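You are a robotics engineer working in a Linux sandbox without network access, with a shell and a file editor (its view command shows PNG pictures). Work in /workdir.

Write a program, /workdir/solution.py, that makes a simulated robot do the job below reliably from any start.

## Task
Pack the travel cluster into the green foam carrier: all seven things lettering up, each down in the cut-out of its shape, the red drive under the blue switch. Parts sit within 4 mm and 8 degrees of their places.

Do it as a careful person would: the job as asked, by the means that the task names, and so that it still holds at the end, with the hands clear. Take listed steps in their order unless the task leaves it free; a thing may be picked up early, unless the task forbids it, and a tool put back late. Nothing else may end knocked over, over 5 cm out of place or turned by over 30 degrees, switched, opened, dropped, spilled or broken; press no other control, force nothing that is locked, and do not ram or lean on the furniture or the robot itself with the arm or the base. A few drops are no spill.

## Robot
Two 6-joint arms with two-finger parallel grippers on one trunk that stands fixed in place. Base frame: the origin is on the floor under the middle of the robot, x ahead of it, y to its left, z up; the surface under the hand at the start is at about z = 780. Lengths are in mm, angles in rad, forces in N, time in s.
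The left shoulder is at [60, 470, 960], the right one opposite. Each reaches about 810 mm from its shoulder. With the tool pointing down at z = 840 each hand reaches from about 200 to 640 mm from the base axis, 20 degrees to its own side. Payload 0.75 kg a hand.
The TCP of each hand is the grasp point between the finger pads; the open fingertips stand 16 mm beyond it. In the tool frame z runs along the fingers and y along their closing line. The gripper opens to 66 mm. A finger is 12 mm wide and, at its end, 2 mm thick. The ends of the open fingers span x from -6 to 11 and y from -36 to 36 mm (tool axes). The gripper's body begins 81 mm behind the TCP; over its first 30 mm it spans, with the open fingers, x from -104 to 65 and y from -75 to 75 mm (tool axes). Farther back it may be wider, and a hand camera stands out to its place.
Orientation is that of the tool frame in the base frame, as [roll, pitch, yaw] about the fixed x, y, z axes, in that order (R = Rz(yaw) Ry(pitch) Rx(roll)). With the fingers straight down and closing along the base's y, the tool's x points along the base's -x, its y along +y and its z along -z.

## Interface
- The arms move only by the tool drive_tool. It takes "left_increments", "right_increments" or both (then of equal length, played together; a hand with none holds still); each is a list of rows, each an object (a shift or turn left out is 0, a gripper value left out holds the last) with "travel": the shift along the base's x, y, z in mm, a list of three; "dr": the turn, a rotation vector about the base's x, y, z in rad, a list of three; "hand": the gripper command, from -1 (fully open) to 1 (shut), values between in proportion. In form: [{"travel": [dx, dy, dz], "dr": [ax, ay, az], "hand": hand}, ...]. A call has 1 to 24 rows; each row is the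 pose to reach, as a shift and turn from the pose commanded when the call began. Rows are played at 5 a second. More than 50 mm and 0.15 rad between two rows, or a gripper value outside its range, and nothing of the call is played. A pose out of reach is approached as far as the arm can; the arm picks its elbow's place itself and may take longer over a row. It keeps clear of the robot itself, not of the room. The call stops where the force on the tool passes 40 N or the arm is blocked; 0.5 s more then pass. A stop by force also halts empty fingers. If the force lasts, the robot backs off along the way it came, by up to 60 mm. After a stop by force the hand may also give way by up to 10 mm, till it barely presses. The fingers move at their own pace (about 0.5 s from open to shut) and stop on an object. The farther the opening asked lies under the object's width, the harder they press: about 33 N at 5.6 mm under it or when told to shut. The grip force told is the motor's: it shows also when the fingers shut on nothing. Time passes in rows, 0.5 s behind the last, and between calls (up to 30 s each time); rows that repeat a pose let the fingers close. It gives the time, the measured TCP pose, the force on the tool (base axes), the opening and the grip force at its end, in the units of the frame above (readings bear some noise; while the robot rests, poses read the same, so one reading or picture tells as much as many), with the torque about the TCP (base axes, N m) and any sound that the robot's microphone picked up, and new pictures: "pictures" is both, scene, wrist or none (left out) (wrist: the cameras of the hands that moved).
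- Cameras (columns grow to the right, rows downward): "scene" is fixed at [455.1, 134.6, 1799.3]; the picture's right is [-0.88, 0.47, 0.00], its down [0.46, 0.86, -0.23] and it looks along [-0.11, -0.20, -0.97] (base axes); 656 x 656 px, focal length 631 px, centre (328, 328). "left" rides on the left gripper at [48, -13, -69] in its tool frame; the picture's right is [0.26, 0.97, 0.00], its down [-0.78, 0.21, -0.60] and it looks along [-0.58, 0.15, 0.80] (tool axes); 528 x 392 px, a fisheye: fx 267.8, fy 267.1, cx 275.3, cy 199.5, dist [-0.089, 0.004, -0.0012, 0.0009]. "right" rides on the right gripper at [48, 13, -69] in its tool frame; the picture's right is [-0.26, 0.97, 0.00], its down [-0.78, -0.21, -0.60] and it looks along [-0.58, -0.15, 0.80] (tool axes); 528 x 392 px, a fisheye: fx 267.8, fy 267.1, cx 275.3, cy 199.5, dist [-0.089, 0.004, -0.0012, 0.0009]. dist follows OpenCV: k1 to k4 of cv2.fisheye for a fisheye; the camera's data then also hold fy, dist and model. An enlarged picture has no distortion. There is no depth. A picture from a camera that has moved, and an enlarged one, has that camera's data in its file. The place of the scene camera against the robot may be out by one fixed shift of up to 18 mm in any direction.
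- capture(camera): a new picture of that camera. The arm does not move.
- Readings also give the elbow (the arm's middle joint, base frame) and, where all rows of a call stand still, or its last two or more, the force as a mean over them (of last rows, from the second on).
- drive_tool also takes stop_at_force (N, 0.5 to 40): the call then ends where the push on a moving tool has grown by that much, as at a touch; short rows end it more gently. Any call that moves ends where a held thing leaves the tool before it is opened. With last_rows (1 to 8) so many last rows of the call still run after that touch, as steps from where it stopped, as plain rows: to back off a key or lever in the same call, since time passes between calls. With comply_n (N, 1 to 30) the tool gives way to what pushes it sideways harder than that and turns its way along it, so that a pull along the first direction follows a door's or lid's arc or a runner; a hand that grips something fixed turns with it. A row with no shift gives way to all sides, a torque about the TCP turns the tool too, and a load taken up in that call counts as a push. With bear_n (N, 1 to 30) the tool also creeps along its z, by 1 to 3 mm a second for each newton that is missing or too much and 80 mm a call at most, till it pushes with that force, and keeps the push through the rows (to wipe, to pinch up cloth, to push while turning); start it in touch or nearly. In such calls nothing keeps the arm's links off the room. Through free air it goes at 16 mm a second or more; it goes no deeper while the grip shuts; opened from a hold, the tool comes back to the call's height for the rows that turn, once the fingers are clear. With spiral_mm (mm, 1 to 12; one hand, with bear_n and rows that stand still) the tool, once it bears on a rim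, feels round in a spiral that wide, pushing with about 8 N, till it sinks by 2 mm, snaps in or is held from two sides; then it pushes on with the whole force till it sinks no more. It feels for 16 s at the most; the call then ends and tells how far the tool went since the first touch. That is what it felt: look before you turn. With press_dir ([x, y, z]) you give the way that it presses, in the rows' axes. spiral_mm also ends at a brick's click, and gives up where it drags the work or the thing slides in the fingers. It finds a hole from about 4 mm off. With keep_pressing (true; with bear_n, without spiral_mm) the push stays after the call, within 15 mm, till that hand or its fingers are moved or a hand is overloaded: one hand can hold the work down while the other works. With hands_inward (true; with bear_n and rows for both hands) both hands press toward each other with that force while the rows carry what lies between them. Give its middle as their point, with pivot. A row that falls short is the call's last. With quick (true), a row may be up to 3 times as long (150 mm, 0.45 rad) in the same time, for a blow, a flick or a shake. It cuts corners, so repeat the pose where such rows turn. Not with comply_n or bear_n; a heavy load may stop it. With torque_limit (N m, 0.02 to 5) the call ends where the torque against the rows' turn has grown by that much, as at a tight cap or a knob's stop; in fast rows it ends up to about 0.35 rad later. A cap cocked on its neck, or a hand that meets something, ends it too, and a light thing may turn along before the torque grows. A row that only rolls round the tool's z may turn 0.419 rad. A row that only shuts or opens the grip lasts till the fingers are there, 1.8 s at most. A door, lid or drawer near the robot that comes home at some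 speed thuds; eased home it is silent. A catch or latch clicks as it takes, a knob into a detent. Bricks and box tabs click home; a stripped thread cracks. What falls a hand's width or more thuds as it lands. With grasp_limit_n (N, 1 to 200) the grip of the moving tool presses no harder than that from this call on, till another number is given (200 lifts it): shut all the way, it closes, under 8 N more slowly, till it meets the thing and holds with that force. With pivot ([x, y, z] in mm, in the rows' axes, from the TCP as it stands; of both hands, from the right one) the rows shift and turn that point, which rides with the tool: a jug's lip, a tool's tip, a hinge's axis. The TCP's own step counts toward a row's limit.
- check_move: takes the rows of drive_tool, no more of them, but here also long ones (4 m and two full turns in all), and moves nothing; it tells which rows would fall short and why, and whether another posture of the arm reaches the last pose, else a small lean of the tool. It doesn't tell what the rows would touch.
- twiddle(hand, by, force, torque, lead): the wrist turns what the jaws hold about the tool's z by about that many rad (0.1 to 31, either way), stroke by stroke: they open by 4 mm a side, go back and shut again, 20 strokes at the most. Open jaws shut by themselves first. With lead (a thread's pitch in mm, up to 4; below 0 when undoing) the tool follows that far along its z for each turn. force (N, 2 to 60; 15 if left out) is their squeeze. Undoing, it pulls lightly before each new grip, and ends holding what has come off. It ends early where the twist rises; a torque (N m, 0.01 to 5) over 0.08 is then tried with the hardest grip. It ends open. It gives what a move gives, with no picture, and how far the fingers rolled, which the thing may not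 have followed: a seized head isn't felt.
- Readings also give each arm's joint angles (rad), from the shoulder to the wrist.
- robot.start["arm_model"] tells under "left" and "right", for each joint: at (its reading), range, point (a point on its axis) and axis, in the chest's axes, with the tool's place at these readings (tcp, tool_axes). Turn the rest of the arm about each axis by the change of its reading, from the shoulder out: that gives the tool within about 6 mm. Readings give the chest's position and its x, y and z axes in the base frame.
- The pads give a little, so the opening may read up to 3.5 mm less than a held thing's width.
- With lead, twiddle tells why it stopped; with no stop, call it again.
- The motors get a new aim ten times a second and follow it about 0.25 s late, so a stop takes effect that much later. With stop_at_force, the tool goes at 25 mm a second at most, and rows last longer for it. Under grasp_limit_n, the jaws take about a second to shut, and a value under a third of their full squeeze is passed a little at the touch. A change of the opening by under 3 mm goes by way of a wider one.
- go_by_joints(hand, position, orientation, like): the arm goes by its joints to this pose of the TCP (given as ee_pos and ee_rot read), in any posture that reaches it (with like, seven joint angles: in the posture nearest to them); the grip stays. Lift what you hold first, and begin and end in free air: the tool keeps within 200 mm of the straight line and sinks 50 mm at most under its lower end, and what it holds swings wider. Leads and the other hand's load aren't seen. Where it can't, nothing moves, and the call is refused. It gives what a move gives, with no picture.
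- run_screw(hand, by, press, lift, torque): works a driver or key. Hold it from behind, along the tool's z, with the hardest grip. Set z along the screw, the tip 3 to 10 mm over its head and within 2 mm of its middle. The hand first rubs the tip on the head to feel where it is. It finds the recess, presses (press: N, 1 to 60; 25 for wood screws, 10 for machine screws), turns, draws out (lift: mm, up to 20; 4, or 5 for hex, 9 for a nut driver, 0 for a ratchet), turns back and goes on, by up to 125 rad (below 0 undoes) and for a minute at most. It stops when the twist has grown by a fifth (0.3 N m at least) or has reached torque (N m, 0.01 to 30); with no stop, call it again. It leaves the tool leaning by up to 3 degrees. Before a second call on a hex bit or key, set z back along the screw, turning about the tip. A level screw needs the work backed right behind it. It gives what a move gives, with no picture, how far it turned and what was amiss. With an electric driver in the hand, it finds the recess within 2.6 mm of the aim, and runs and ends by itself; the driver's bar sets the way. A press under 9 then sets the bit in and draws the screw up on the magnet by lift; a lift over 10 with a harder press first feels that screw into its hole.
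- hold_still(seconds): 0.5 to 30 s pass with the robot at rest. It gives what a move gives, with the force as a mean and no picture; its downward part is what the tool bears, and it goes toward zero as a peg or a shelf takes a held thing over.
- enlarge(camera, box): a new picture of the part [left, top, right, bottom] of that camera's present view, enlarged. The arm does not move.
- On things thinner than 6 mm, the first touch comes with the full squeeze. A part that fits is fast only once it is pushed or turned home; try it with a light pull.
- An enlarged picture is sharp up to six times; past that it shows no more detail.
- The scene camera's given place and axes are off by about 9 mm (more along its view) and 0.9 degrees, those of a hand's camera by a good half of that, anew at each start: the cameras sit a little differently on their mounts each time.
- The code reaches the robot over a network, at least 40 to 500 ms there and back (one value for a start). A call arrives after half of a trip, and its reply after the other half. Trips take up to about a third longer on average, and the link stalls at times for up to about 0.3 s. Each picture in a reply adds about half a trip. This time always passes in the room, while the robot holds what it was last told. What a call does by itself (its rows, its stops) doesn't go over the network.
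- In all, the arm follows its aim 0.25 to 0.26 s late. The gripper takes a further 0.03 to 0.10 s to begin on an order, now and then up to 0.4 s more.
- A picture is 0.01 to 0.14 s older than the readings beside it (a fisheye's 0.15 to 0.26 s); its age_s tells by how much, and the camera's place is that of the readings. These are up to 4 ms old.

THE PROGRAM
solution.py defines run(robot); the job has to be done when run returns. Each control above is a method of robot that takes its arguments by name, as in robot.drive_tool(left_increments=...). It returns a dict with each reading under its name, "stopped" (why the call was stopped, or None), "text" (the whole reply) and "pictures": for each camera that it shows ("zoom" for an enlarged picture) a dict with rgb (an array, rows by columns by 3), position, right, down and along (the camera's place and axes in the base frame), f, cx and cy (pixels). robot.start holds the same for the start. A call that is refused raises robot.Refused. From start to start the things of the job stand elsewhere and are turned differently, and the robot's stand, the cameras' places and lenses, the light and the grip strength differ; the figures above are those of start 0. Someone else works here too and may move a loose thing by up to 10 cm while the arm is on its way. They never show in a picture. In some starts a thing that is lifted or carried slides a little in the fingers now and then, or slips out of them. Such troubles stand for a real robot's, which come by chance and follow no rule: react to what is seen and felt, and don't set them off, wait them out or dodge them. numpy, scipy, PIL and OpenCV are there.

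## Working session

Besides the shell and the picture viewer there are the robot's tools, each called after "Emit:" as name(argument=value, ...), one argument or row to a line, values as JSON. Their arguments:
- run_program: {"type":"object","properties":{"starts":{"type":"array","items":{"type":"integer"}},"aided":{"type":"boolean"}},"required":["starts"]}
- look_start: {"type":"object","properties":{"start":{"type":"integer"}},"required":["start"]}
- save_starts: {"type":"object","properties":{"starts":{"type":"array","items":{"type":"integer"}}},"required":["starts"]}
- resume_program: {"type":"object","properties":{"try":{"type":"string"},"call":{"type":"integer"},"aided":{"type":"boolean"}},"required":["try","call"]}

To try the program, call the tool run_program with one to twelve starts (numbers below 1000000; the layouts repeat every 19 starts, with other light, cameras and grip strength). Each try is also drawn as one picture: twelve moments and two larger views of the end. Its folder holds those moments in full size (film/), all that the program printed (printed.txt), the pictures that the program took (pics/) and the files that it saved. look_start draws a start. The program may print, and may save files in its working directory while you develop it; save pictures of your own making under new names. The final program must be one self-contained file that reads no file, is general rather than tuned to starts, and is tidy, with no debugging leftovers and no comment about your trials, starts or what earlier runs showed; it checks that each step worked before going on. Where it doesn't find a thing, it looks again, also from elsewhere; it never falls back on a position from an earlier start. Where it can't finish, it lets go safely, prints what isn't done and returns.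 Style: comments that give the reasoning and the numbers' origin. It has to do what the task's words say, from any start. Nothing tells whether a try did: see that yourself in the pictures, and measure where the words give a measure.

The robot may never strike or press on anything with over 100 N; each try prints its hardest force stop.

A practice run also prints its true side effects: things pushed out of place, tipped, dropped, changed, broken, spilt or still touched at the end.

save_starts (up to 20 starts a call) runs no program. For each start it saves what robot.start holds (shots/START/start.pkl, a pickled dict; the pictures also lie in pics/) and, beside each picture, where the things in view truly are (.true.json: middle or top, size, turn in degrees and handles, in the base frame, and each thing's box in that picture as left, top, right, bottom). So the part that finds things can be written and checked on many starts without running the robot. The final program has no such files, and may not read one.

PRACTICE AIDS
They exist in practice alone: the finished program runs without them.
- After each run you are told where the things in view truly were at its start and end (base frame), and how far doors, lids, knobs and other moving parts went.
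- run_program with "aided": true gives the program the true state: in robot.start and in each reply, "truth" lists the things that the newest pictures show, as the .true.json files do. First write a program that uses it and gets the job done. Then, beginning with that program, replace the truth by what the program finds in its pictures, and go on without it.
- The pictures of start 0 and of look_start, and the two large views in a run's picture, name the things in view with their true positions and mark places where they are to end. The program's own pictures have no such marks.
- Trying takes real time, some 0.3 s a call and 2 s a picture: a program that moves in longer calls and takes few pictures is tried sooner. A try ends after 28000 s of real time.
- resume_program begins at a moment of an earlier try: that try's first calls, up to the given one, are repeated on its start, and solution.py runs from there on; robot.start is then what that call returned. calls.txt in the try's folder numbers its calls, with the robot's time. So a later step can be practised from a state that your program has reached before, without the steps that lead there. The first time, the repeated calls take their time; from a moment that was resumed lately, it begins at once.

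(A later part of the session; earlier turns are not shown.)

```bash
cd /workdir; awk '/== drag carrier \[79.6/,/== drag carrier \[47.8/' runs/019_start62/log.txt | cut -c1-140 | grep -v "224"; awk '/== drag carrier \[52.1/,/== drag carrier \[47.4/' runs/019_start61/log.txt | cut -c1-140| grep -v "224";  awk '/== drag carrier \[121.8/,/== drag carrier \[36.9/' runs/019_start64/log.txt | cut -c1-140| grep -v "224"
```

```text
== drag carrier [79.6 50.1 53.9] left lean -0 t=814 cpu=36 mem=168
    go left [329.1  89.  908. ] miss [ 0.8 -4.1 10.9 -1.5 -1.2  0.2] open 66.0 
      #111 W carrier at [415.1  -3.5 816. ] yaw 111.7 tilt 0.5 moved [ 4.8 -7.6  2.  -0.  -0.5 -0.5] q 1.00 229 n1
    go left [335.5  96.3 859. ] miss [-0.1  0.7 -2.8  0.2 -0.  -0.1] open 66.0 
      #112 W carrier at [415.4  -4.7 814.3] yaw 111.7 tilt 0.3 moved [-0.5  0.1  0.3 -0.2  0.2  0. ] q 1.00 217 n1
    go left [335.3  95.9 833. ] miss [ 0.3  0.2 -0.3 -0.1  0.   0.4] open 66.0 
    go left [366.3  40.  832.7] miss [ 6.4 -4.5  0.8 -2.3 -0.2  1.1] open 46.8 T
    go left [360.8  42.8 876.9] miss [-0.7  0.6  5.4 -1.4  0.3 -0. ] open 56.7 
      #113 W yellow aerial at [361.4  44.6 799.8] yaw 164.6 tilt 3.3 moved [ 1.5  2.9 -4.2  3.2  0.4  0.1] q 0.99 115 n1
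      #113 W carrier at [490.8  51.3 812.3] yaw 166.1 tilt 0.2 moved [-1.4 -4.2 -1.7 -0.2  0.1  1.6] q 0.10 19 n2
      #114 S carrier at [440.4 -51.6 814.8] yaw 117.4 tilt 0.3 moved [ 19.6 108.5   0.8   0.    0.3 -47.1] q 1.00 732 n2
  survey carrier [440.4 -51.6] 117.4 [] clutter 35 packed 7
== drag carrier [49.  90.9 48.7] left lean -0 t=894 cpu=37 mem=168
    go left [351.1  40.6 908. ] miss [ 0.6 -3.7 14.5 -1.7 -1.1 -0.4] open 65.7 
      #115 W carrier at [446.5 -46.7 816.4] yaw 117.1 tilt 0.7 moved [ 1.6 -7.6  2.4  0.5  0.4 -0.3] q 0.98 222 n1
    go left [358.   46.9 859. ] miss [-0.3 -0.9 -1.   0.1  0.2 -0. ] open 65.7 
      #116 W carrier at [447.2 -45.2 813.7] yaw 117.1 tilt 0.1 moved [ 0.4 -0.6 -0.3 -0.1  0.1  0.1] q 0.98 212 n1
    go left [358.1  47.4 833. ] miss [-0.6  0.2 -0.4  0.2  0.1  0.1] open 65.7 
    go left [368.1  40.1 833.4] miss [ 7.8 -2.5 -0.1 -2.2 -0.6  1.2] open 46.5 T
    go left [360.5  40.6 879. ] miss [-1.1 -0.3  0.7 -1.   0.1 -0.3] open 56.7 
      #117 W yellow aerial at [362.8  43.8 797. ] yaw 164.7 tilt 1.9 moved [ 0.5  0.8 -7.   1.4  1.2  0. ] q 1.00 112 n1
      #117 W carrier at [491.3  45.9 814.2] yaw 164.6 tilt 0.1 moved [-2.9 -1.2  0.2  0.  -0.1 -0.1] q 0.08 14 n2
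      #118 S carrier at [441.6 -52.9 814.3] yaw 117.4 tilt 0.3 moved [ 18.9 107.2   0.3  -0.    0.3 -47.2] q 1.00 734 n2
  survey carrier [441.6 -52.9] 117.4 [] clutter 35 packed 7
== drag carrier [47.8 92.2 48.7] left lean -0 t=934 cpu=38 mem=168
== drag carrier [52.1 35.7 11.5] left lean -10 t=961 cpu=43 mem=183
    go left [560.6 194.9 906.8] miss [ 4.1 -2.9 13.8 -1.4 -1.8  0. ] open 65.5 
      #116 W carrier at [529.2  59.  816.1] yaw 56.6 tilt 0.6 moved [ 3.1 -3.2  2.1  0.6  0.   0.8] q 1.00 274 n1
    go left [565.5 187.4 858.5] miss [ 2.2  1.7 -0.7 -0.4 -0.3  0. ] open 65.5 
      #117 W carrier at [529.9  58.  813.6] yaw 56.8 tilt 0.1 moved [-0.4 -0.2 -0.4  0.1 -0.   0.2] q 1.00 272 n1
    go left [566.1 182.5 832.9] miss [ 1.9  1.1 -0.8 -0.  -0.1 -0.1] open 65.5 
    go left [591.7 221.2 832.2] miss [24.5 40.2 -0.6  0.5 -0.7  4.9] open 46.6 T
    go left [573.6 202.5 874.3] miss [-0.3  0.9  1.2 -0.3  0.2  0.3] open 56.5 
      #118 W yellow aerial at [574.9 178.2 799.4] yaw 63.3 tilt 4.4 moved [ 2.9 -3.  -4.6 -0.8  4.3 -0.1] q 1.00 105 n1
      #118 W carrier at [535.7  60.9 814.4] yaw 55.9 tilt 0.6 moved [ 0.4 13.5  0.4  0.6  0.2 -7.5] q 0.88 210 n1
      #119 S carrier at [529.5  61.2 813.9] yaw 54.8 tilt 0.2 moved [-3.4  5.9 -0.1  0.1  0.1 -1.1] q 0.97 706 n1
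  survey carrier [529.5  61.2] 54.8 [] clutter 35 packed 7
== drag carrier [47.4 32.6 12.5] left lean -10 t=991 cpu=43 mem=183
== drag carrier [121.8   9.   33. ] left lean 10 t=765 cpu=40 mem=202
    go left [324.8  46.4 908.2] miss [-0.2 -5.4 11.9 -0.8 -1.2  0.3] open 40.2 
      #108 W carrier at [373.5  56.5 815.8] yaw -88.8 tilt 0.7 moved [ 0.3 -1.2  1.8  0.7  0.1  0.3] q 0.99 401 n1
    go left [322.9  37.2 860. ] miss [-0.2  0.3 -2.4  0.5  0.7  0.2] open 40.2 
      #109 W carrier at [372.5  57.4 813. ] yaw -88.8 tilt 0.1 moved [-1.1  0.1 -1.  -0.1  0.   0. ] q 0.99 328 n1
    go left [323.1  33.7 834.4] miss [ 2.2 -2.3  2.8 -0.8 -0.2  0.2] open 40.2 
    go left [323.1  33.7 834.4] miss [ 0.9  0.5  1.2 -0.1 -0.2  0.2] open 40.2 
    go left [466.7  18.8 834.2] miss [24.3 18.8  1.9 -0.5 -0.1  3.6] open 23.4 T
    go left [443.6  10.2 875.5] miss [-0.5  0.6  6.3 -0.8  0.1  0.2] open 33.2 
      #110 W orange battery at [440.6   4.8 801.4] yaw -61.3 tilt 1.0 moved [-2.  -0.  -1.6 -0.7 -0.7 -2.1] q 0.99 144 n1
      #110 W carrier at [473.8  46.1 814.7] yaw -61.3 tilt 0.3 moved [-0.4 -0.4  0.7  0.2 -0.2 -2.1] q 0.95 232 n1
      #111 S carrier at [476.   46.  814.2] yaw -61.1 tilt 0.2 moved [ 1.4  2.   0.2  0.2 -0.1  0.2] q 1.00 728 n1
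  survey carrier [476.  46.] -61.1 [] clutter 89 packed 7
== drag carrier [50.9 19.9 27. ] left lean -0 t=805 cpu=41 mem=202
    go left [445.4 110.2 908. ] miss [ 3.9 -2.7 11.6 -1.6 -1.2 -0. ] open 53.9 
      #112 W carrier at [474.   44.9 811.8] yaw -60.7 tilt 1.0 moved [ 0.  -2.2 -2.2 -0.5  0.9  0.4] q 0.99 349 n1
    go left [444.3 108.1 859. ] miss [-0.4  0.4 -1.6  0.2  0.4  0. ] open 53.9 
      #113 W carrier at [474.5  44.4 814.2] yaw -60.9 tilt 0.2 moved [-0.7 -0.5  0.2  0.1 -0.2 -0.1] q 0.96 292 n1
    go left [443.5 108.6 833. ] miss [ 0.7 -0.9  2.7 -0.3 -0.3 -0.1] open 53.9 
    go left [443.5 108.6 833. ] miss [-1.8 -0.4 -3.   0.4  0.2 -0.2] open 53.9 
    go left [470.2 109.  836.8] miss [12.9  5.4  1.3 -1.4 -0.3  8.6] open 39.9 T
    go left [470.6 110.9 882.5] miss [-2.   2.8 -2.5 -0.5  0.3  0.1] open 50.0 
      #114 W white node at [449.6  95.1 803.5] yaw 36.0 tilt 1.6 moved [ -5.6  -0.6  -1.5   1.1   1.2 -11.6] q 0.87 135 n1
      #114 W carrier at [505.9  52.5 813.8] yaw -45.3 tilt 0.6 moved [-0.1  1.  -0.2 -0.2  0.5 -2.8] q 0.20 57 n2
      #115 S carrier at [490.   38.7 813.7] yaw -56.5 tilt 0.1 moved [ -2.5 -20.   -0.3   0.1  -0.1 -14. ] q 1.00 728 n2
  survey carrier [490.   38.7] -56.5 [] clutter 88 packed 7
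== drag carrier [36.9 27.2 22.4] left lean -0 t=837 cpu=42 mem=202
```

```bash
cd /workdir/dev; wc -l parts/*.py harness.py; cat mk.sh; cat parts/10_base.py parts/20_things.py
```

```text
   99 parts/10_base.py
  103 parts/20_things.py
  391 parts/30_vision.py
  236 parts/40_arm.py
   97 parts/50_hand.py
  287 parts/60_plan.py
  418 parts/70_job.py
   67 harness.py
 1698 total
#!/bin/bash
cd /workdir/dev; cat parts/[1-9]*.py "$@" > ../solution.py; python3 -m py_compile ../solution.py && wc -l ../solution.py
import copy
import itertools
from collections import Counter, namedtuple
from functools import partial

import cv2
import numpy as np
from scipy.ndimage import gaussian_filter
from scipy.spatial import ConvexHull, cKDTree
from scipy.spatial.transform import Rotation

DEG = np.pi / 180
UP = np.array([0.0, 0.0, 1.0])


# ---------------------------------------------------------------- poses (4 x 4 matrices, mm)

def pose(rot, place):
    m = np.zeros(np.shape(rot)[:-2] + (4, 4))
    m[..., :3, :3], m[..., :3, 3], m[..., 3, 3] = rot, place, 1
    return m


def inverse(m):
    return np.linalg.inv(m)


def apply(m, points):
    """Points given in the frame(s) m, in the frame that m is given in."""
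    place = m[:3, 3] if m.ndim == 2 else m[..., None, :3, 3]
    return np.asarray(points, float) @ np.swapaxes(m[..., :3, :3], -1, -2) + place


def turn(vector):
    return cv2.Rodrigues(np.asarray(vector, float))[0]


def about(axis, angle):
    """The turn(s) about the x (0), y (1) or z (2) axis."""
    rot = np.zeros(np.shape(angle) + (3, 3))
    a, b = (axis + 1) % 3, (axis + 2) % 3
    rot[..., axis, axis] = 1
    rot[..., a, a] = rot[..., b, b] = np.cos(angle)
    rot[..., b, a], rot[..., a, b] = np.sin(angle), -np.sin(angle)
    return rot


def turn_vector(rot):
    return Rotation.from_matrix(rot).as_rotvec()


def level(x, y, z, yaw=0.0):
    return pose(about(2, yaw), [x, y, z])


def shifted(m, by):
    return pose(m[..., :3, :3], m[..., :3, 3] + by)


def raised(m, by):
    return shifted(m, UP * by)


def yaw_of(m):
    return np.arctan2(m[..., 1, 0], m[..., 0, 0])


def tilt_of(m):
    return np.arccos(np.clip(m[2, 2], -1, 1))


def wrap(angle, period=2 * np.pi):
    return (angle + period / 2) % period - period / 2


def norm(v):
    return np.linalg.norm(v, axis=-1)


def unit(v):
    return v / (norm(v)[..., None] + 1e-12)


def difference(a, b):
    """Shift and turn that take pose b to pose a, in the axes that both are given in."""
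    return np.r_[a[:3, 3] - b[:3, 3], turn_vector(a[:3, :3] @ b[:3, :3].T)]


def between(a, b, share):
    step = difference(b, a) * share
    return pose(turn(step[3:]) @ a[:3, :3], a[:3, 3] + step[:3])


class Trouble(Exception):
    """A step did not work; the hands are in a state from which the job can go on."""


class Stopped(Trouble):
    """The robot ended a move early, for a force or a block."""


# ---------------------------------------------------------------- the things and the carrier
# All sizes were measured in close pictures. A thing's frame lies in the middle of its underside,
# x along its length; the carrier's frame lies in the middle of the foam's top.

TABLE = 780.0
FOAM_TOP = TABLE + 34
FOAM = np.array([334.0, 154.0])
CLEARANCE = 1.2                  # between a thing and each wall of its cut-out
PROUD = 11.0                     # how far the packed things stand over the foam


def rounded_ring(length, width, radius, z):
    arcs = np.linspace(0, np.pi / 2, 12 if radius > 10 else 5)
    ring = []
    for quarter, signs in enumerate([(1, 1), (-1, 1), (-1, -1), (1, -1)]):
        angles = arcs + quarter * np.pi / 2
        middle = (np.array([length, width]) / 2 - radius) * signs
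        ring.append(middle + radius * np.c_[np.cos(angles), np.sin(angles)])
    ring = np.vstack(ring)
    return np.c_[ring, np.full(len(ring), z)]


class Kind:
    """A kind of thing: a box with rounded upright edges and a 1 mm bevel."""

    def __init__(self, name, colour, size, radius):
        self.name, self.colour, self.size = name, colour, np.array(size, float)
        self.length, self.width, self.height = self.size
        self.radius, self.round = radius, 2 * radius == self.width
        # The turn about the vertical after which it fits its cut-out again.
        self.period = np.pi / 8 if self.round else np.pi / 2 if self.length == self.width else np.pi
        self.like_turns = pose(about(2, np.arange(0, 2 * np.pi - 0.01, self.period)), 0)
        self.hull = np.vstack([
            rounded_ring(self.length - 2 * bevel, self.width - 2 * bevel, radius - bevel, z)
            for bevel, z in [(1, 0), (0, 1), (0, self.height - 1), (1, self.height)]])


DRIVE = Kind("red drive", "red", (72, 44, 16), 5)
SWITCH = Kind("blue switch", "blue", (94, 56, 23), 4)
NODE = Kind("white node", "white", (80, 38, 22), 7)
BATTERY = Kind("orange battery", "orange", (97, 24, 24), 4)
CHARGER = Kind("black charger", "black", (44, 44, 28), 5)
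AERIAL = Kind("yellow aerial", "yellow", (50, 50, 23), 25)
CARRIER = Kind("carrier", "foam", (342, 162, FOAM_TOP - TABLE), 2)


class Pocket:
    """A cut-out: its rim and its floor as poses of the thing in the carrier's frame."""

    def __init__(self, kind, x, y, yaw=0.0, rim=0.0, top=PROUD):
        self.kind = kind
        self.rim = level(x, y, rim, yaw)
        self.floor = level(x, y, top - kind.height, yaw)
        self.size = kind.size[:2] + 2 * CLEARANCE


DRIVE_POCKET = Pocket(DRIVE, 20, 24, rim=-12, top=-13)     # it is cut into the floor of the next
SWITCH_POCKET = Pocket(SWITCH, 20, 24)
POCKETS = [DRIVE_POCKET, SWITCH_POCKET, Pocket(NODE, -131, 0, np.pi / 2), Pocket(NODE, -71, 0, np.pi / 2),
           Pocket(BATTERY, 20, -50), Pocket(CHARGER, 120, -37), Pocket(AERIAL, 120, 34)]
NOTCH = np.array([28.0, 76.0])   # the finger room across the switch's cut-out


def along_edges(corners, step):
    """Evenly spread points on a closed line, and its direction at each."""
    ahead = np.roll(corners, -1, 0) - corners
    ends = np.r_[0, np.cumsum(norm(ahead))]
    marks = np.arange(step / 2, ends[-1], step)
    side = np.searchsorted(ends, marks, "right") - 1
    return corners[side] + unit(ahead[side]) * (marks - ends[side])[:, None], unit(ahead[side])


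def foam_edges():
    """Points on the edges of the foam's top, and at each the way off the foam."""
    (a, b), (c, d) = SWITCH_POCKET.size / 2, NOTCH / 2
    half = np.array([(a, -b, 0), (a, b, 0), (c, b, 0), (c, d, 0), (-c, d, 0), (-c, b, 0)])
    rings = [rounded_ring(*FOAM, 0, 0)[::-1], apply(SWITCH_POCKET.rim, np.vstack([half, -half]))]
    for pocket in POCKETS[2:]:
        radius = pocket.size[0] / 2 if pocket.kind.round else 0
        rings.append(apply(pocket.rim, rounded_ring(*pocket.size, radius, 0)))
    points, ahead = (np.vstack(part) for part in zip(*[along_edges(ring, 4.0) for ring in rings]))
    return points, np.cross(UP, ahead)


FOAM_EDGES = foam_edges()


# ---------------------------------------------------------------- the fingers
# Corners in the tool frame, y counted outward from the finger's inner face (from the hand cameras).

FINGERTIP = 16.0
FINGER_OUTLINE = np.array([(13.8, 13.3, -8), (9.3, 1.7, 16), (9.3, 0, 16), (-0.8, 0, 16), (-11.7, 3, -15)])
FINGER_PARTS = [np.vstack([FINGER_OUTLINE, [(-0.8, 1.7, 16), (-9.7, 14, -9), (15, 3, -15)]]),
                np.array([(x, y, z) for x, y, z in
                          [(-12, 3, -15), (-10, 14, -8), (-11, 24, -12), (-14, 30, -24), (-26, 36, -55),
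                           (-26, 5, -55), (15, 3, -15), (14, 14, -8), (15, 24, -12), (17, 30, -24),
                           (22, 36, -55), (22, 5, -55)]])]


def finger(points, side, opening):
    return (points + [0, opening / 2, 0]) * [1, side, 1]
```

```bash
cd /workdir/dev; cat parts/60_plan.py
```

```text
# ---------------------------------------------------------------- choosing the next step
# Much of the carrier and some things lie beyond the reach of an upright hand. So a hand may lean,
# a thing may be set down for the other hand, and the carrier may be drawn nearer. Each way has a
# cost that stands for its risk; a step that costs NEVER or more cannot be made.

NEVER = 100.0
SET_DOWN_COST, DRAG_COST, RETURN_COST = 6.0, 6.0, 3.0
LEANS = np.array([0, -10, 10, -20, -26, -33]) * DEG
LEAN_COSTS = (LEANS / (12 * DEG)) ** 2
STEEPEST = 37 * DEG     # at this lean the housing is only 22 mm higher than the fingertips
CLUTTER_TOP = TABLE + 25

Piece = namedtuple("Piece", "kind pose")
Grip = namedtuple("Grip", "arm tool opening width name")     # tool: in the frame of what is taken
Carry = namedtuple("Carry", "piece grip pocket spot")        # into the pocket, or else to the spot
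Drag = namedtuple("Drag", "piece grip goal")                 # of the piece, or else of the carrier
Option = namedtuple("Option", "cost step later in_way")      # for a piece and its pocket


class Layout:
    """What lies where, as far as it is known."""

    def __init__(self):
        self.carrier, self.home, self.table, self.loose, self.packed = None, None, None, [], []
        self.clutter = np.zeros((0, 3))     # points of the table that other things cover

    def note_start(self):
        """The table's edge is hard to see, but all between the things is surely table."""
        points = np.vstack([apply(at, footprint(kind)) for kind, at in self.pieces()])
        self.home, self.table = self.carrier, ConvexHull(points[:, :2]).equations

    def overhang(self, points):
        return (points[..., :2] @ self.table[:, :2].T + self.table[:, 2]).max((-1, -2))

    def astray(self, carriers):
        """How far carrier pose(s) are from where it stood, as a share of 5 cm or of 30 degrees."""
        return np.maximum(norm(carriers[..., :2, 3] - self.home[:2, 3]) / 50,
                          np.abs(wrap(yaw_of(carriers) - yaw_of(self.home))) / (30 * DEG))

    def packed_pieces(self, carrier, but=None):
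        return [Piece(pocket.kind, carrier @ pocket.floor) for pocket in self.packed if pocket is not but]

    def pieces(self, but=None):
        return ([piece for piece in self.loose if piece is not but] + self.packed_pieces(self.carrier)
                + [carrier_piece(self.carrier)])

    def on_carrier(self, at):
        return gap_to(at[None, :3, 3] * [1, 1, 0], *carrier_piece(self.carrier)) < 0

    def clutter_gap(self, points):
        beside = cKDTree(self.clutter[:, :2]).query(points[..., :2], distance_upper_bound=99)[0]
        return np.maximum(beside, points[..., 2] - CLUTTER_TOP).min(-1)


def carrier_piece(at):
    return Piece(CARRIER, raised(at, -CARRIER.height))


def reach_cost(arm, tools):
    """14 mm of reach are kept for what the scene camera errs, also 60 mm higher, on the way there."""
    slack = arm.slack(raised(tools, 60))
    return np.maximum(35 - slack, 0) / 8 + (slack < 14) * (NEVER + (14 - slack) / 4)


def room_cost(points, pieces):
    gap = np.min([gap_to(points, *piece) for piece in pieces] + [np.full(points.shape[:-2], 99)], 0)
    return np.maximum(12 - gap, 0) / 1.5 + (gap < 2) * NEVER


def keeps_off(gaps, least):
    """Whether each way, given by its gaps from first to last, keeps a gap or at least its first one."""
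    return gaps.min(-1) >= np.minimum(least, gaps[..., 0] - 2)


class Planner:
    def __init__(self, arms, layout):
        self.arms, self.layout = arms, layout
        self.setbacks = Counter()     # failures by a grip's name; each makes that grip dearer
        self.set_downs = Counter()    # by kind

    def hand_room_cost(self, tools, opening, pieces):
        """A shadow may pass for clutter, so clutter alone forbids no grip."""
        points = apply(tools, hand_points(opening))
        return room_cost(points, pieces) + 2 * np.maximum(12 - self.layout.clutter_gap(points), 0)

    def grip_costs(self, kind, poses, pieces=None):
        """The costs of holding a thing at these poses, by [pose, arm, lean, like turn]."""
        tools = poses[:, None, None] @ kind.like_turns @ np.array([grip_on(kind, lean) for lean in LEANS])[:, None]
        costs = np.stack([reach_cost(arm, tools) for arm in self.arms], 1)
        if pieces is not None:
            some, room = costs.min(1) < NEVER, np.zeros(tools.shape[:3])
            room[some] = self.hand_room_cost(tools[some], opening_for(kind.width), pieces)
            costs += room[:, None]
        return costs

    def lean_costs(self, kind):
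        return LEAN_COSTS + [[5 * self.setbacks[kind, arm.side, lean] for lean in range(len(LEANS))]
                             for arm in self.arms]

    def pick_costs(self, piece, among_others=True):
        pieces = self.layout.pieces(but=piece)
        if self.layout.on_carrier(piece.pose):
            pieces = pieces[:-1]      # the fingertips then stop at the foam's top
        costs = self.grip_costs(piece.kind, piece.pose[None], pieces if among_others else None)[0]
        return costs + self.lean_costs(piece.kind)[..., None]

    def place_costs(self, pocket, carriers):
        too_steep = hook_tilts(pocket.kind)[0] - LEANS > STEEPEST
        return self.grip_costs(pocket.kind, carriers @ pocket.rim).min(-1) + 10 * NEVER * too_steep

    def grip(self, kind, costs):
        """The cheapest grip of costs by [arm, lean, like turn]."""
        arm, lean, like = np.unravel_index(np.argmin(costs), costs.shape)
        return Grip(self.arms[arm], kind.like_turns[like] @ grip_on(kind, LEANS[lean]),
                    opening_for(kind.width), kind.width, (kind, self.arms[arm].side, lean))

    def handles(self):
        """(cost, grip) for dragging: on the outer wall beside an empty cut-out, or on a packed thing."""
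        layout, holds = self.layout, []
        for pocket in POCKETS[1:]:
            if pocket in layout.packed:
                holds += [(raised(pocket.floor @ like, pocket.kind.height), pocket.kind.width, pocket)
                          for like in pocket.kind.like_turns]
                continue
            middle, half = pocket.rim[:2, 3], np.abs(pocket.rim[:2, :2]) @ pocket.size / 2
            for axis, way in itertools.product((0, 1), (-1, 1)):
                wall = CARRIER.size[axis] / 2 - way * middle[axis] - half[axis]
                if wall < 42:
                    place = middle + np.eye(2)[axis] * way * (half[axis] + wall / 2)
                    place[0] += 30 * (pocket is SWITCH_POCKET)     # beside the notch
                    holds += [(level(*place, 0, (axis + like) * np.pi / 2), wall, pocket) for like in (1, 3)]
        for (top, width, pocket), lean in itertools.product(holds, LEANS):
            tool = top @ pinch(0, 8, 0, lean)
            others = [piece for piece in layout.packed_pieces(layout.carrier, but=pocket) if piece.kind is not DRIVE]
            cost = (lean / (17 * DEG)) ** 2 + (pocket in layout.packed) + self.hand_room_cost(
                layout.carrier @ tool, opening_for(width), others + layout.loose)
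            for arm in self.arms:
                grip = Grip(arm, tool, opening_for(width), width, (pocket, arm.side))
                whole = cost + reach_cost(arm, layout.carrier @ tool) + 5 * self.setbacks[grip.name]
                if whole < NEVER:
                    yield whole, grip

    def drags(self, shifts):
        """For shifts (x, y, yaw) of the carrier: its ways as six poses each, their costs and grips."""
        layout = self.layout
        steps = shifts[:, None] * np.linspace(0, 1, 6)[:, None]
        ways = pose(about(2, yaw_of(layout.carrier) + steps[..., 2]), layout.carrier[:3, 3] + steps * [1, 1, 0])
        costs, grips = np.full(len(ways), np.inf), np.full(len(ways), None)
        # The carrier trails the hand by up to 10 mm and 4 degrees, hence the 25 mm.
        free = keeps_off(gap_to(layout.clutter, CARRIER, ways), 25)
        free &= layout.overhang(apply(ways[:, -1], rounded_ring(*FOAM, 0, 0)[::5])) < 40
        for cost, grip in sorted(self.handles(), key=lambda handle: handle[0])[:24]:
            new = np.full(len(ways), np.inf)
            new[free] = cost + reach_cost(grip.arm, ways[free][:, [2, 4, 5]] @ grip.tool).max(1)
            for better in np.flatnonzero((new < costs) & (new < NEVER)):
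                costs[better], grips[better] = new[better], grip
        return ways, costs, grips

    def spots(self, kind, pieces):
        """Poses for a thing on the table, 20 mm clear of the pieces and the clutter."""
        layout = self.layout
        yaws = np.arange(0, kind.period - 0.01, np.pi / 8)
        points = grid((450, 0), 560, 16, TABLE).reshape(-1, 3)
        points = points[layout.overhang(points[:, None]) < -10]
        poses = pose(about(2, np.repeat(yaws, len(points))), np.tile(points, (len(yaws), 1)))
        for piece in reversed(pieces):
            poses = poses[gap_to(apply(poses, footprint(kind)), *piece) > 20]
        outlines = apply(poses, footprint(kind))
        return poses[(layout.overhang(outlines) < 2) & (layout.clutter_gap(outlines) > 20)]

    def relay(self, piece, places, way=()):
        """(cost, step) of setting a thing down where a hand can go on with it, off the carrier's way."""
        kind, picks = piece.kind, self.pick_costs(piece)
        pieces = self.layout.pieces(but=piece) + [carrier_piece(at) for at in way]
        spots = self.spots(kind, pieces)
        if not len(spots):
            return np.inf, None
        for near in (None, pieces):     # first by reach alone, then the best of those with the hand's room
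            holds = self.grip_costs(kind, spots, near).min(-1)
            costs = ((holds + picks.min(-1)).min((1, 2)) + (holds + places + self.lean_costs(kind)).min((1, 2))
                     + norm(spots[:, :2, 3] - piece.pose[:2, 3]) / 200)
            order = np.argsort(costs)[:120]
            spots, holds, costs = spots[order], holds[order], costs[order]
        return (costs[0] + SET_DOWN_COST * (1 + self.set_downs[kind] / 2),
                Carry(piece, self.grip(kind, picks + holds[0][..., None]), None, spots[0]))

    def pull(self, piece):
        """The step that slides a thing to where it can be lifted, or None."""
        (kind, at), others, best = piece, self.layout.pieces(but=piece), (NEVER, None)
        costs, tools, openings = (np.array(part) for part in zip(*slanted_grips(kind)))
        tools = kind.like_turns[:, None] @ tools
        for arm in self.arms:
            back = np.arctan2(*(arm.chain.shoulder - at[:3, 3])[1::-1])
            shifts = np.array([about(2, back + aside * DEG)[:, 0] * length
                               for aside in range(-75, 76, 15) for length in (40, 60, 80, 100, 120)])
            steps = shifts[:, None] * np.linspace(0, 1, 5)[:, None]
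            outlines = apply(at, footprint(kind)) + steps[:, :, None]
            gaps = np.min([gap_to(outlines, *other) for other in others] + [self.layout.clutter_gap(outlines)], 0)
            goals = np.array([shifted(at, shift) for shift in shifts])
            ends = (self.grip_costs(kind, goals, others).min(-1) + LEAN_COSTS).min((1, 2)) + norm(shifts) / 30
            ends += NEVER * ~keeps_off(gaps, 15)
            starts = costs + reach_cost(arm, at @ tools)
            for like, number in list(zip(*np.unravel_index(np.argsort(starts, None), starts.shape)))[:30]:
                tool, name = tools[like, number], (kind, arm.side, like, number)
                hands = np.array([at, between(at, goals[ends.argmin()], 0.5), goals[ends.argmin()]]) @ tool
                cost = (costs[number] + ends.min() + 5 * self.setbacks[name] + reach_cost(arm, hands).max()
                        + self.hand_room_cost(hands, openings[number], others).max())
                if cost < best[0]:
                    best = cost, Drag(piece, Grip(arm, tool, openings[number], kind.width, name), goals[ends.argmin()])
        return best[1]

    def option(self, piece, pocket, ways, shared):
        """How a piece gets into a pocket now, and what it would cost after each way of the carrier."""
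        kind, places = piece.kind, self.place_costs(pocket, ways[:, -1])
        costs = self.pick_costs(piece) + places[0][..., None]
        cost, step = costs.min(), Carry(piece, self.grip(kind, costs), pocket, None)
        if cost > SET_DOWN_COST:
            cost, step = min((cost, step), self.relay(piece, places[0]), key=lambda pair: pair[0])
        picks = self.pick_costs(piece, among_others=False).min(-1)
        legs = picks.min(1)[:, None] + (places + self.lean_costs(kind)).min(2)[:, None]    # [way, arm, next arm]
        relayed = (legs + (1 - np.eye(2)) * np.where(shared, 3, NEVER)[:, None, None]).min((1, 2)) + SET_DOWN_COST
        in_way = ~keeps_off(gap_to(apply(piece.pose, footprint(kind)), CARRIER, ways), 30)
        in_way &= ~self.layout.on_carrier(piece.pose)
        later = np.where(in_way, relayed + 1, np.minimum((picks + places).min((1, 2)), relayed))
        return Option(cost, step, np.r_[cost, later[1:]], in_way)

    def next_step(self):
        """The first step of the cheapest plan that packs some things, drags once and packs the rest."""
        layout = self.layout
        for piece in layout.loose:
            if self.pick_costs(piece, among_others=False).min() >= NEVER and self.pull(piece):
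                return self.pull(piece)
        marks = np.arange(-160, 161, 20)
        shifts = np.array(sorted(itertools.product(marks[:11], marks, np.arange(-45, 46, 15) * DEG), key=norm))
        ways, totals, grips = self.drags(shifts)
        totals += DRAG_COST + norm(shifts * [1, 1, 120]) / 25 + RETURN_COST * (layout.astray(ways[:, -1]) > 0.8)
        totals[0] = 0     # the first way is to stay
        ways, grips, totals = (values[np.isfinite(totals)] for values in (ways, grips, totals))

        # A thing can change hands only where the carrier leaves room in the reach of both.
        shared = self.spots(NODE, [])
        shared = shared[self.grip_costs(NODE, shared)[:, :, :4].min((2, 3)).max(1) < NEVER][::3]
        shared = gap_to(apply(shared, footprint(NODE)[::3]), CARRIER, ways[:, -1:]).max(1, initial=0) > 25
        options = {(number, pocket): self.option(piece, pocket, ways, shared)
                   for number, piece in enumerate(layout.loose) for pocket in POCKETS
                   if pocket.kind is piece.kind and pocket not in layout.packed}

        plans = []
        nodes = [pair for pair in options if pair[1].kind is NODE]     # they may go into either cut-out
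        count = min(len({number for number, _ in nodes}), len({pocket for _, pocket in nodes}))
        for some in itertools.combinations(nodes, count):
            if len(set(sum(some, ()))) == 2 * count:
                chosen = {pocket: option for (number, pocket), option in options.items()
                          if (number, pocket) in some or pocket.kind is not NODE}
                first = {pocket: option.cost < np.minimum(option.later + 1.5, NEVER) for pocket, option in chosen.items()}
                if SWITCH_POCKET in first and DRIVE_POCKET not in layout.packed:
                    first[SWITCH_POCKET] &= first.get(DRIVE_POCKET, False)
                sums = totals + sum(np.where(first[pocket], option.cost, option.later) for pocket, option in chosen.items())
                plans += [(sums[way], way, chosen, first) for way in np.argsort(sums)[:8] if sums[way] <= sums[0]]
        for _, way, chosen, first in sorted(plans, key=lambda plan: plan[0]):
            ready = [option for pocket, option in chosen.items() if first[pocket][way]
                     and (pocket is not SWITCH_POCKET or DRIVE_POCKET in layout.packed)]
            if ready:
                return min(ready, key=lambda option: option.cost).step
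            blockers = [(option.step.piece, pocket) for pocket, option in chosen.items() if option.in_way[way]]
            if way and not blockers:
                return Drag(None, grips[way], ways[way, -1])
            for piece, pocket in blockers:
                cost, step = self.relay(piece, self.place_costs(pocket, ways[way, -1:])[0], ways[way, 1:])
                if cost < NEVER:
                    return step
        # What is hemmed in by its neighbours may still be slid free.
        return next(filter(None, (self.pull(piece) for piece in layout.loose
                                  if self.pick_costs(piece).min() >= NEVER)), None)

    def way_home(self):
        """The drag that brings the carrier nearest to where it stood, or None."""
        layout = self.layout
        whole = difference(layout.home, layout.carrier)[[0, 1, 5]]
        shares = (1, 0.8, 0.6, 0.4, 0.2)
        ways, costs, grips = self.drags(np.array([whole * [x, y, yaw] for x, y, yaw in itertools.product(shares, repeat=3)]))
        for kind, at in layout.loose:
            costs[~keeps_off(gap_to(apply(at, footprint(kind)), CARRIER, ways), 25)] = np.inf
        best = np.argmin(costs + 20 * layout.astray(ways[:, -1]))
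        return Drag(None, grips[best], ways[best, -1]) if np.isfinite(costs[best]) else None
```

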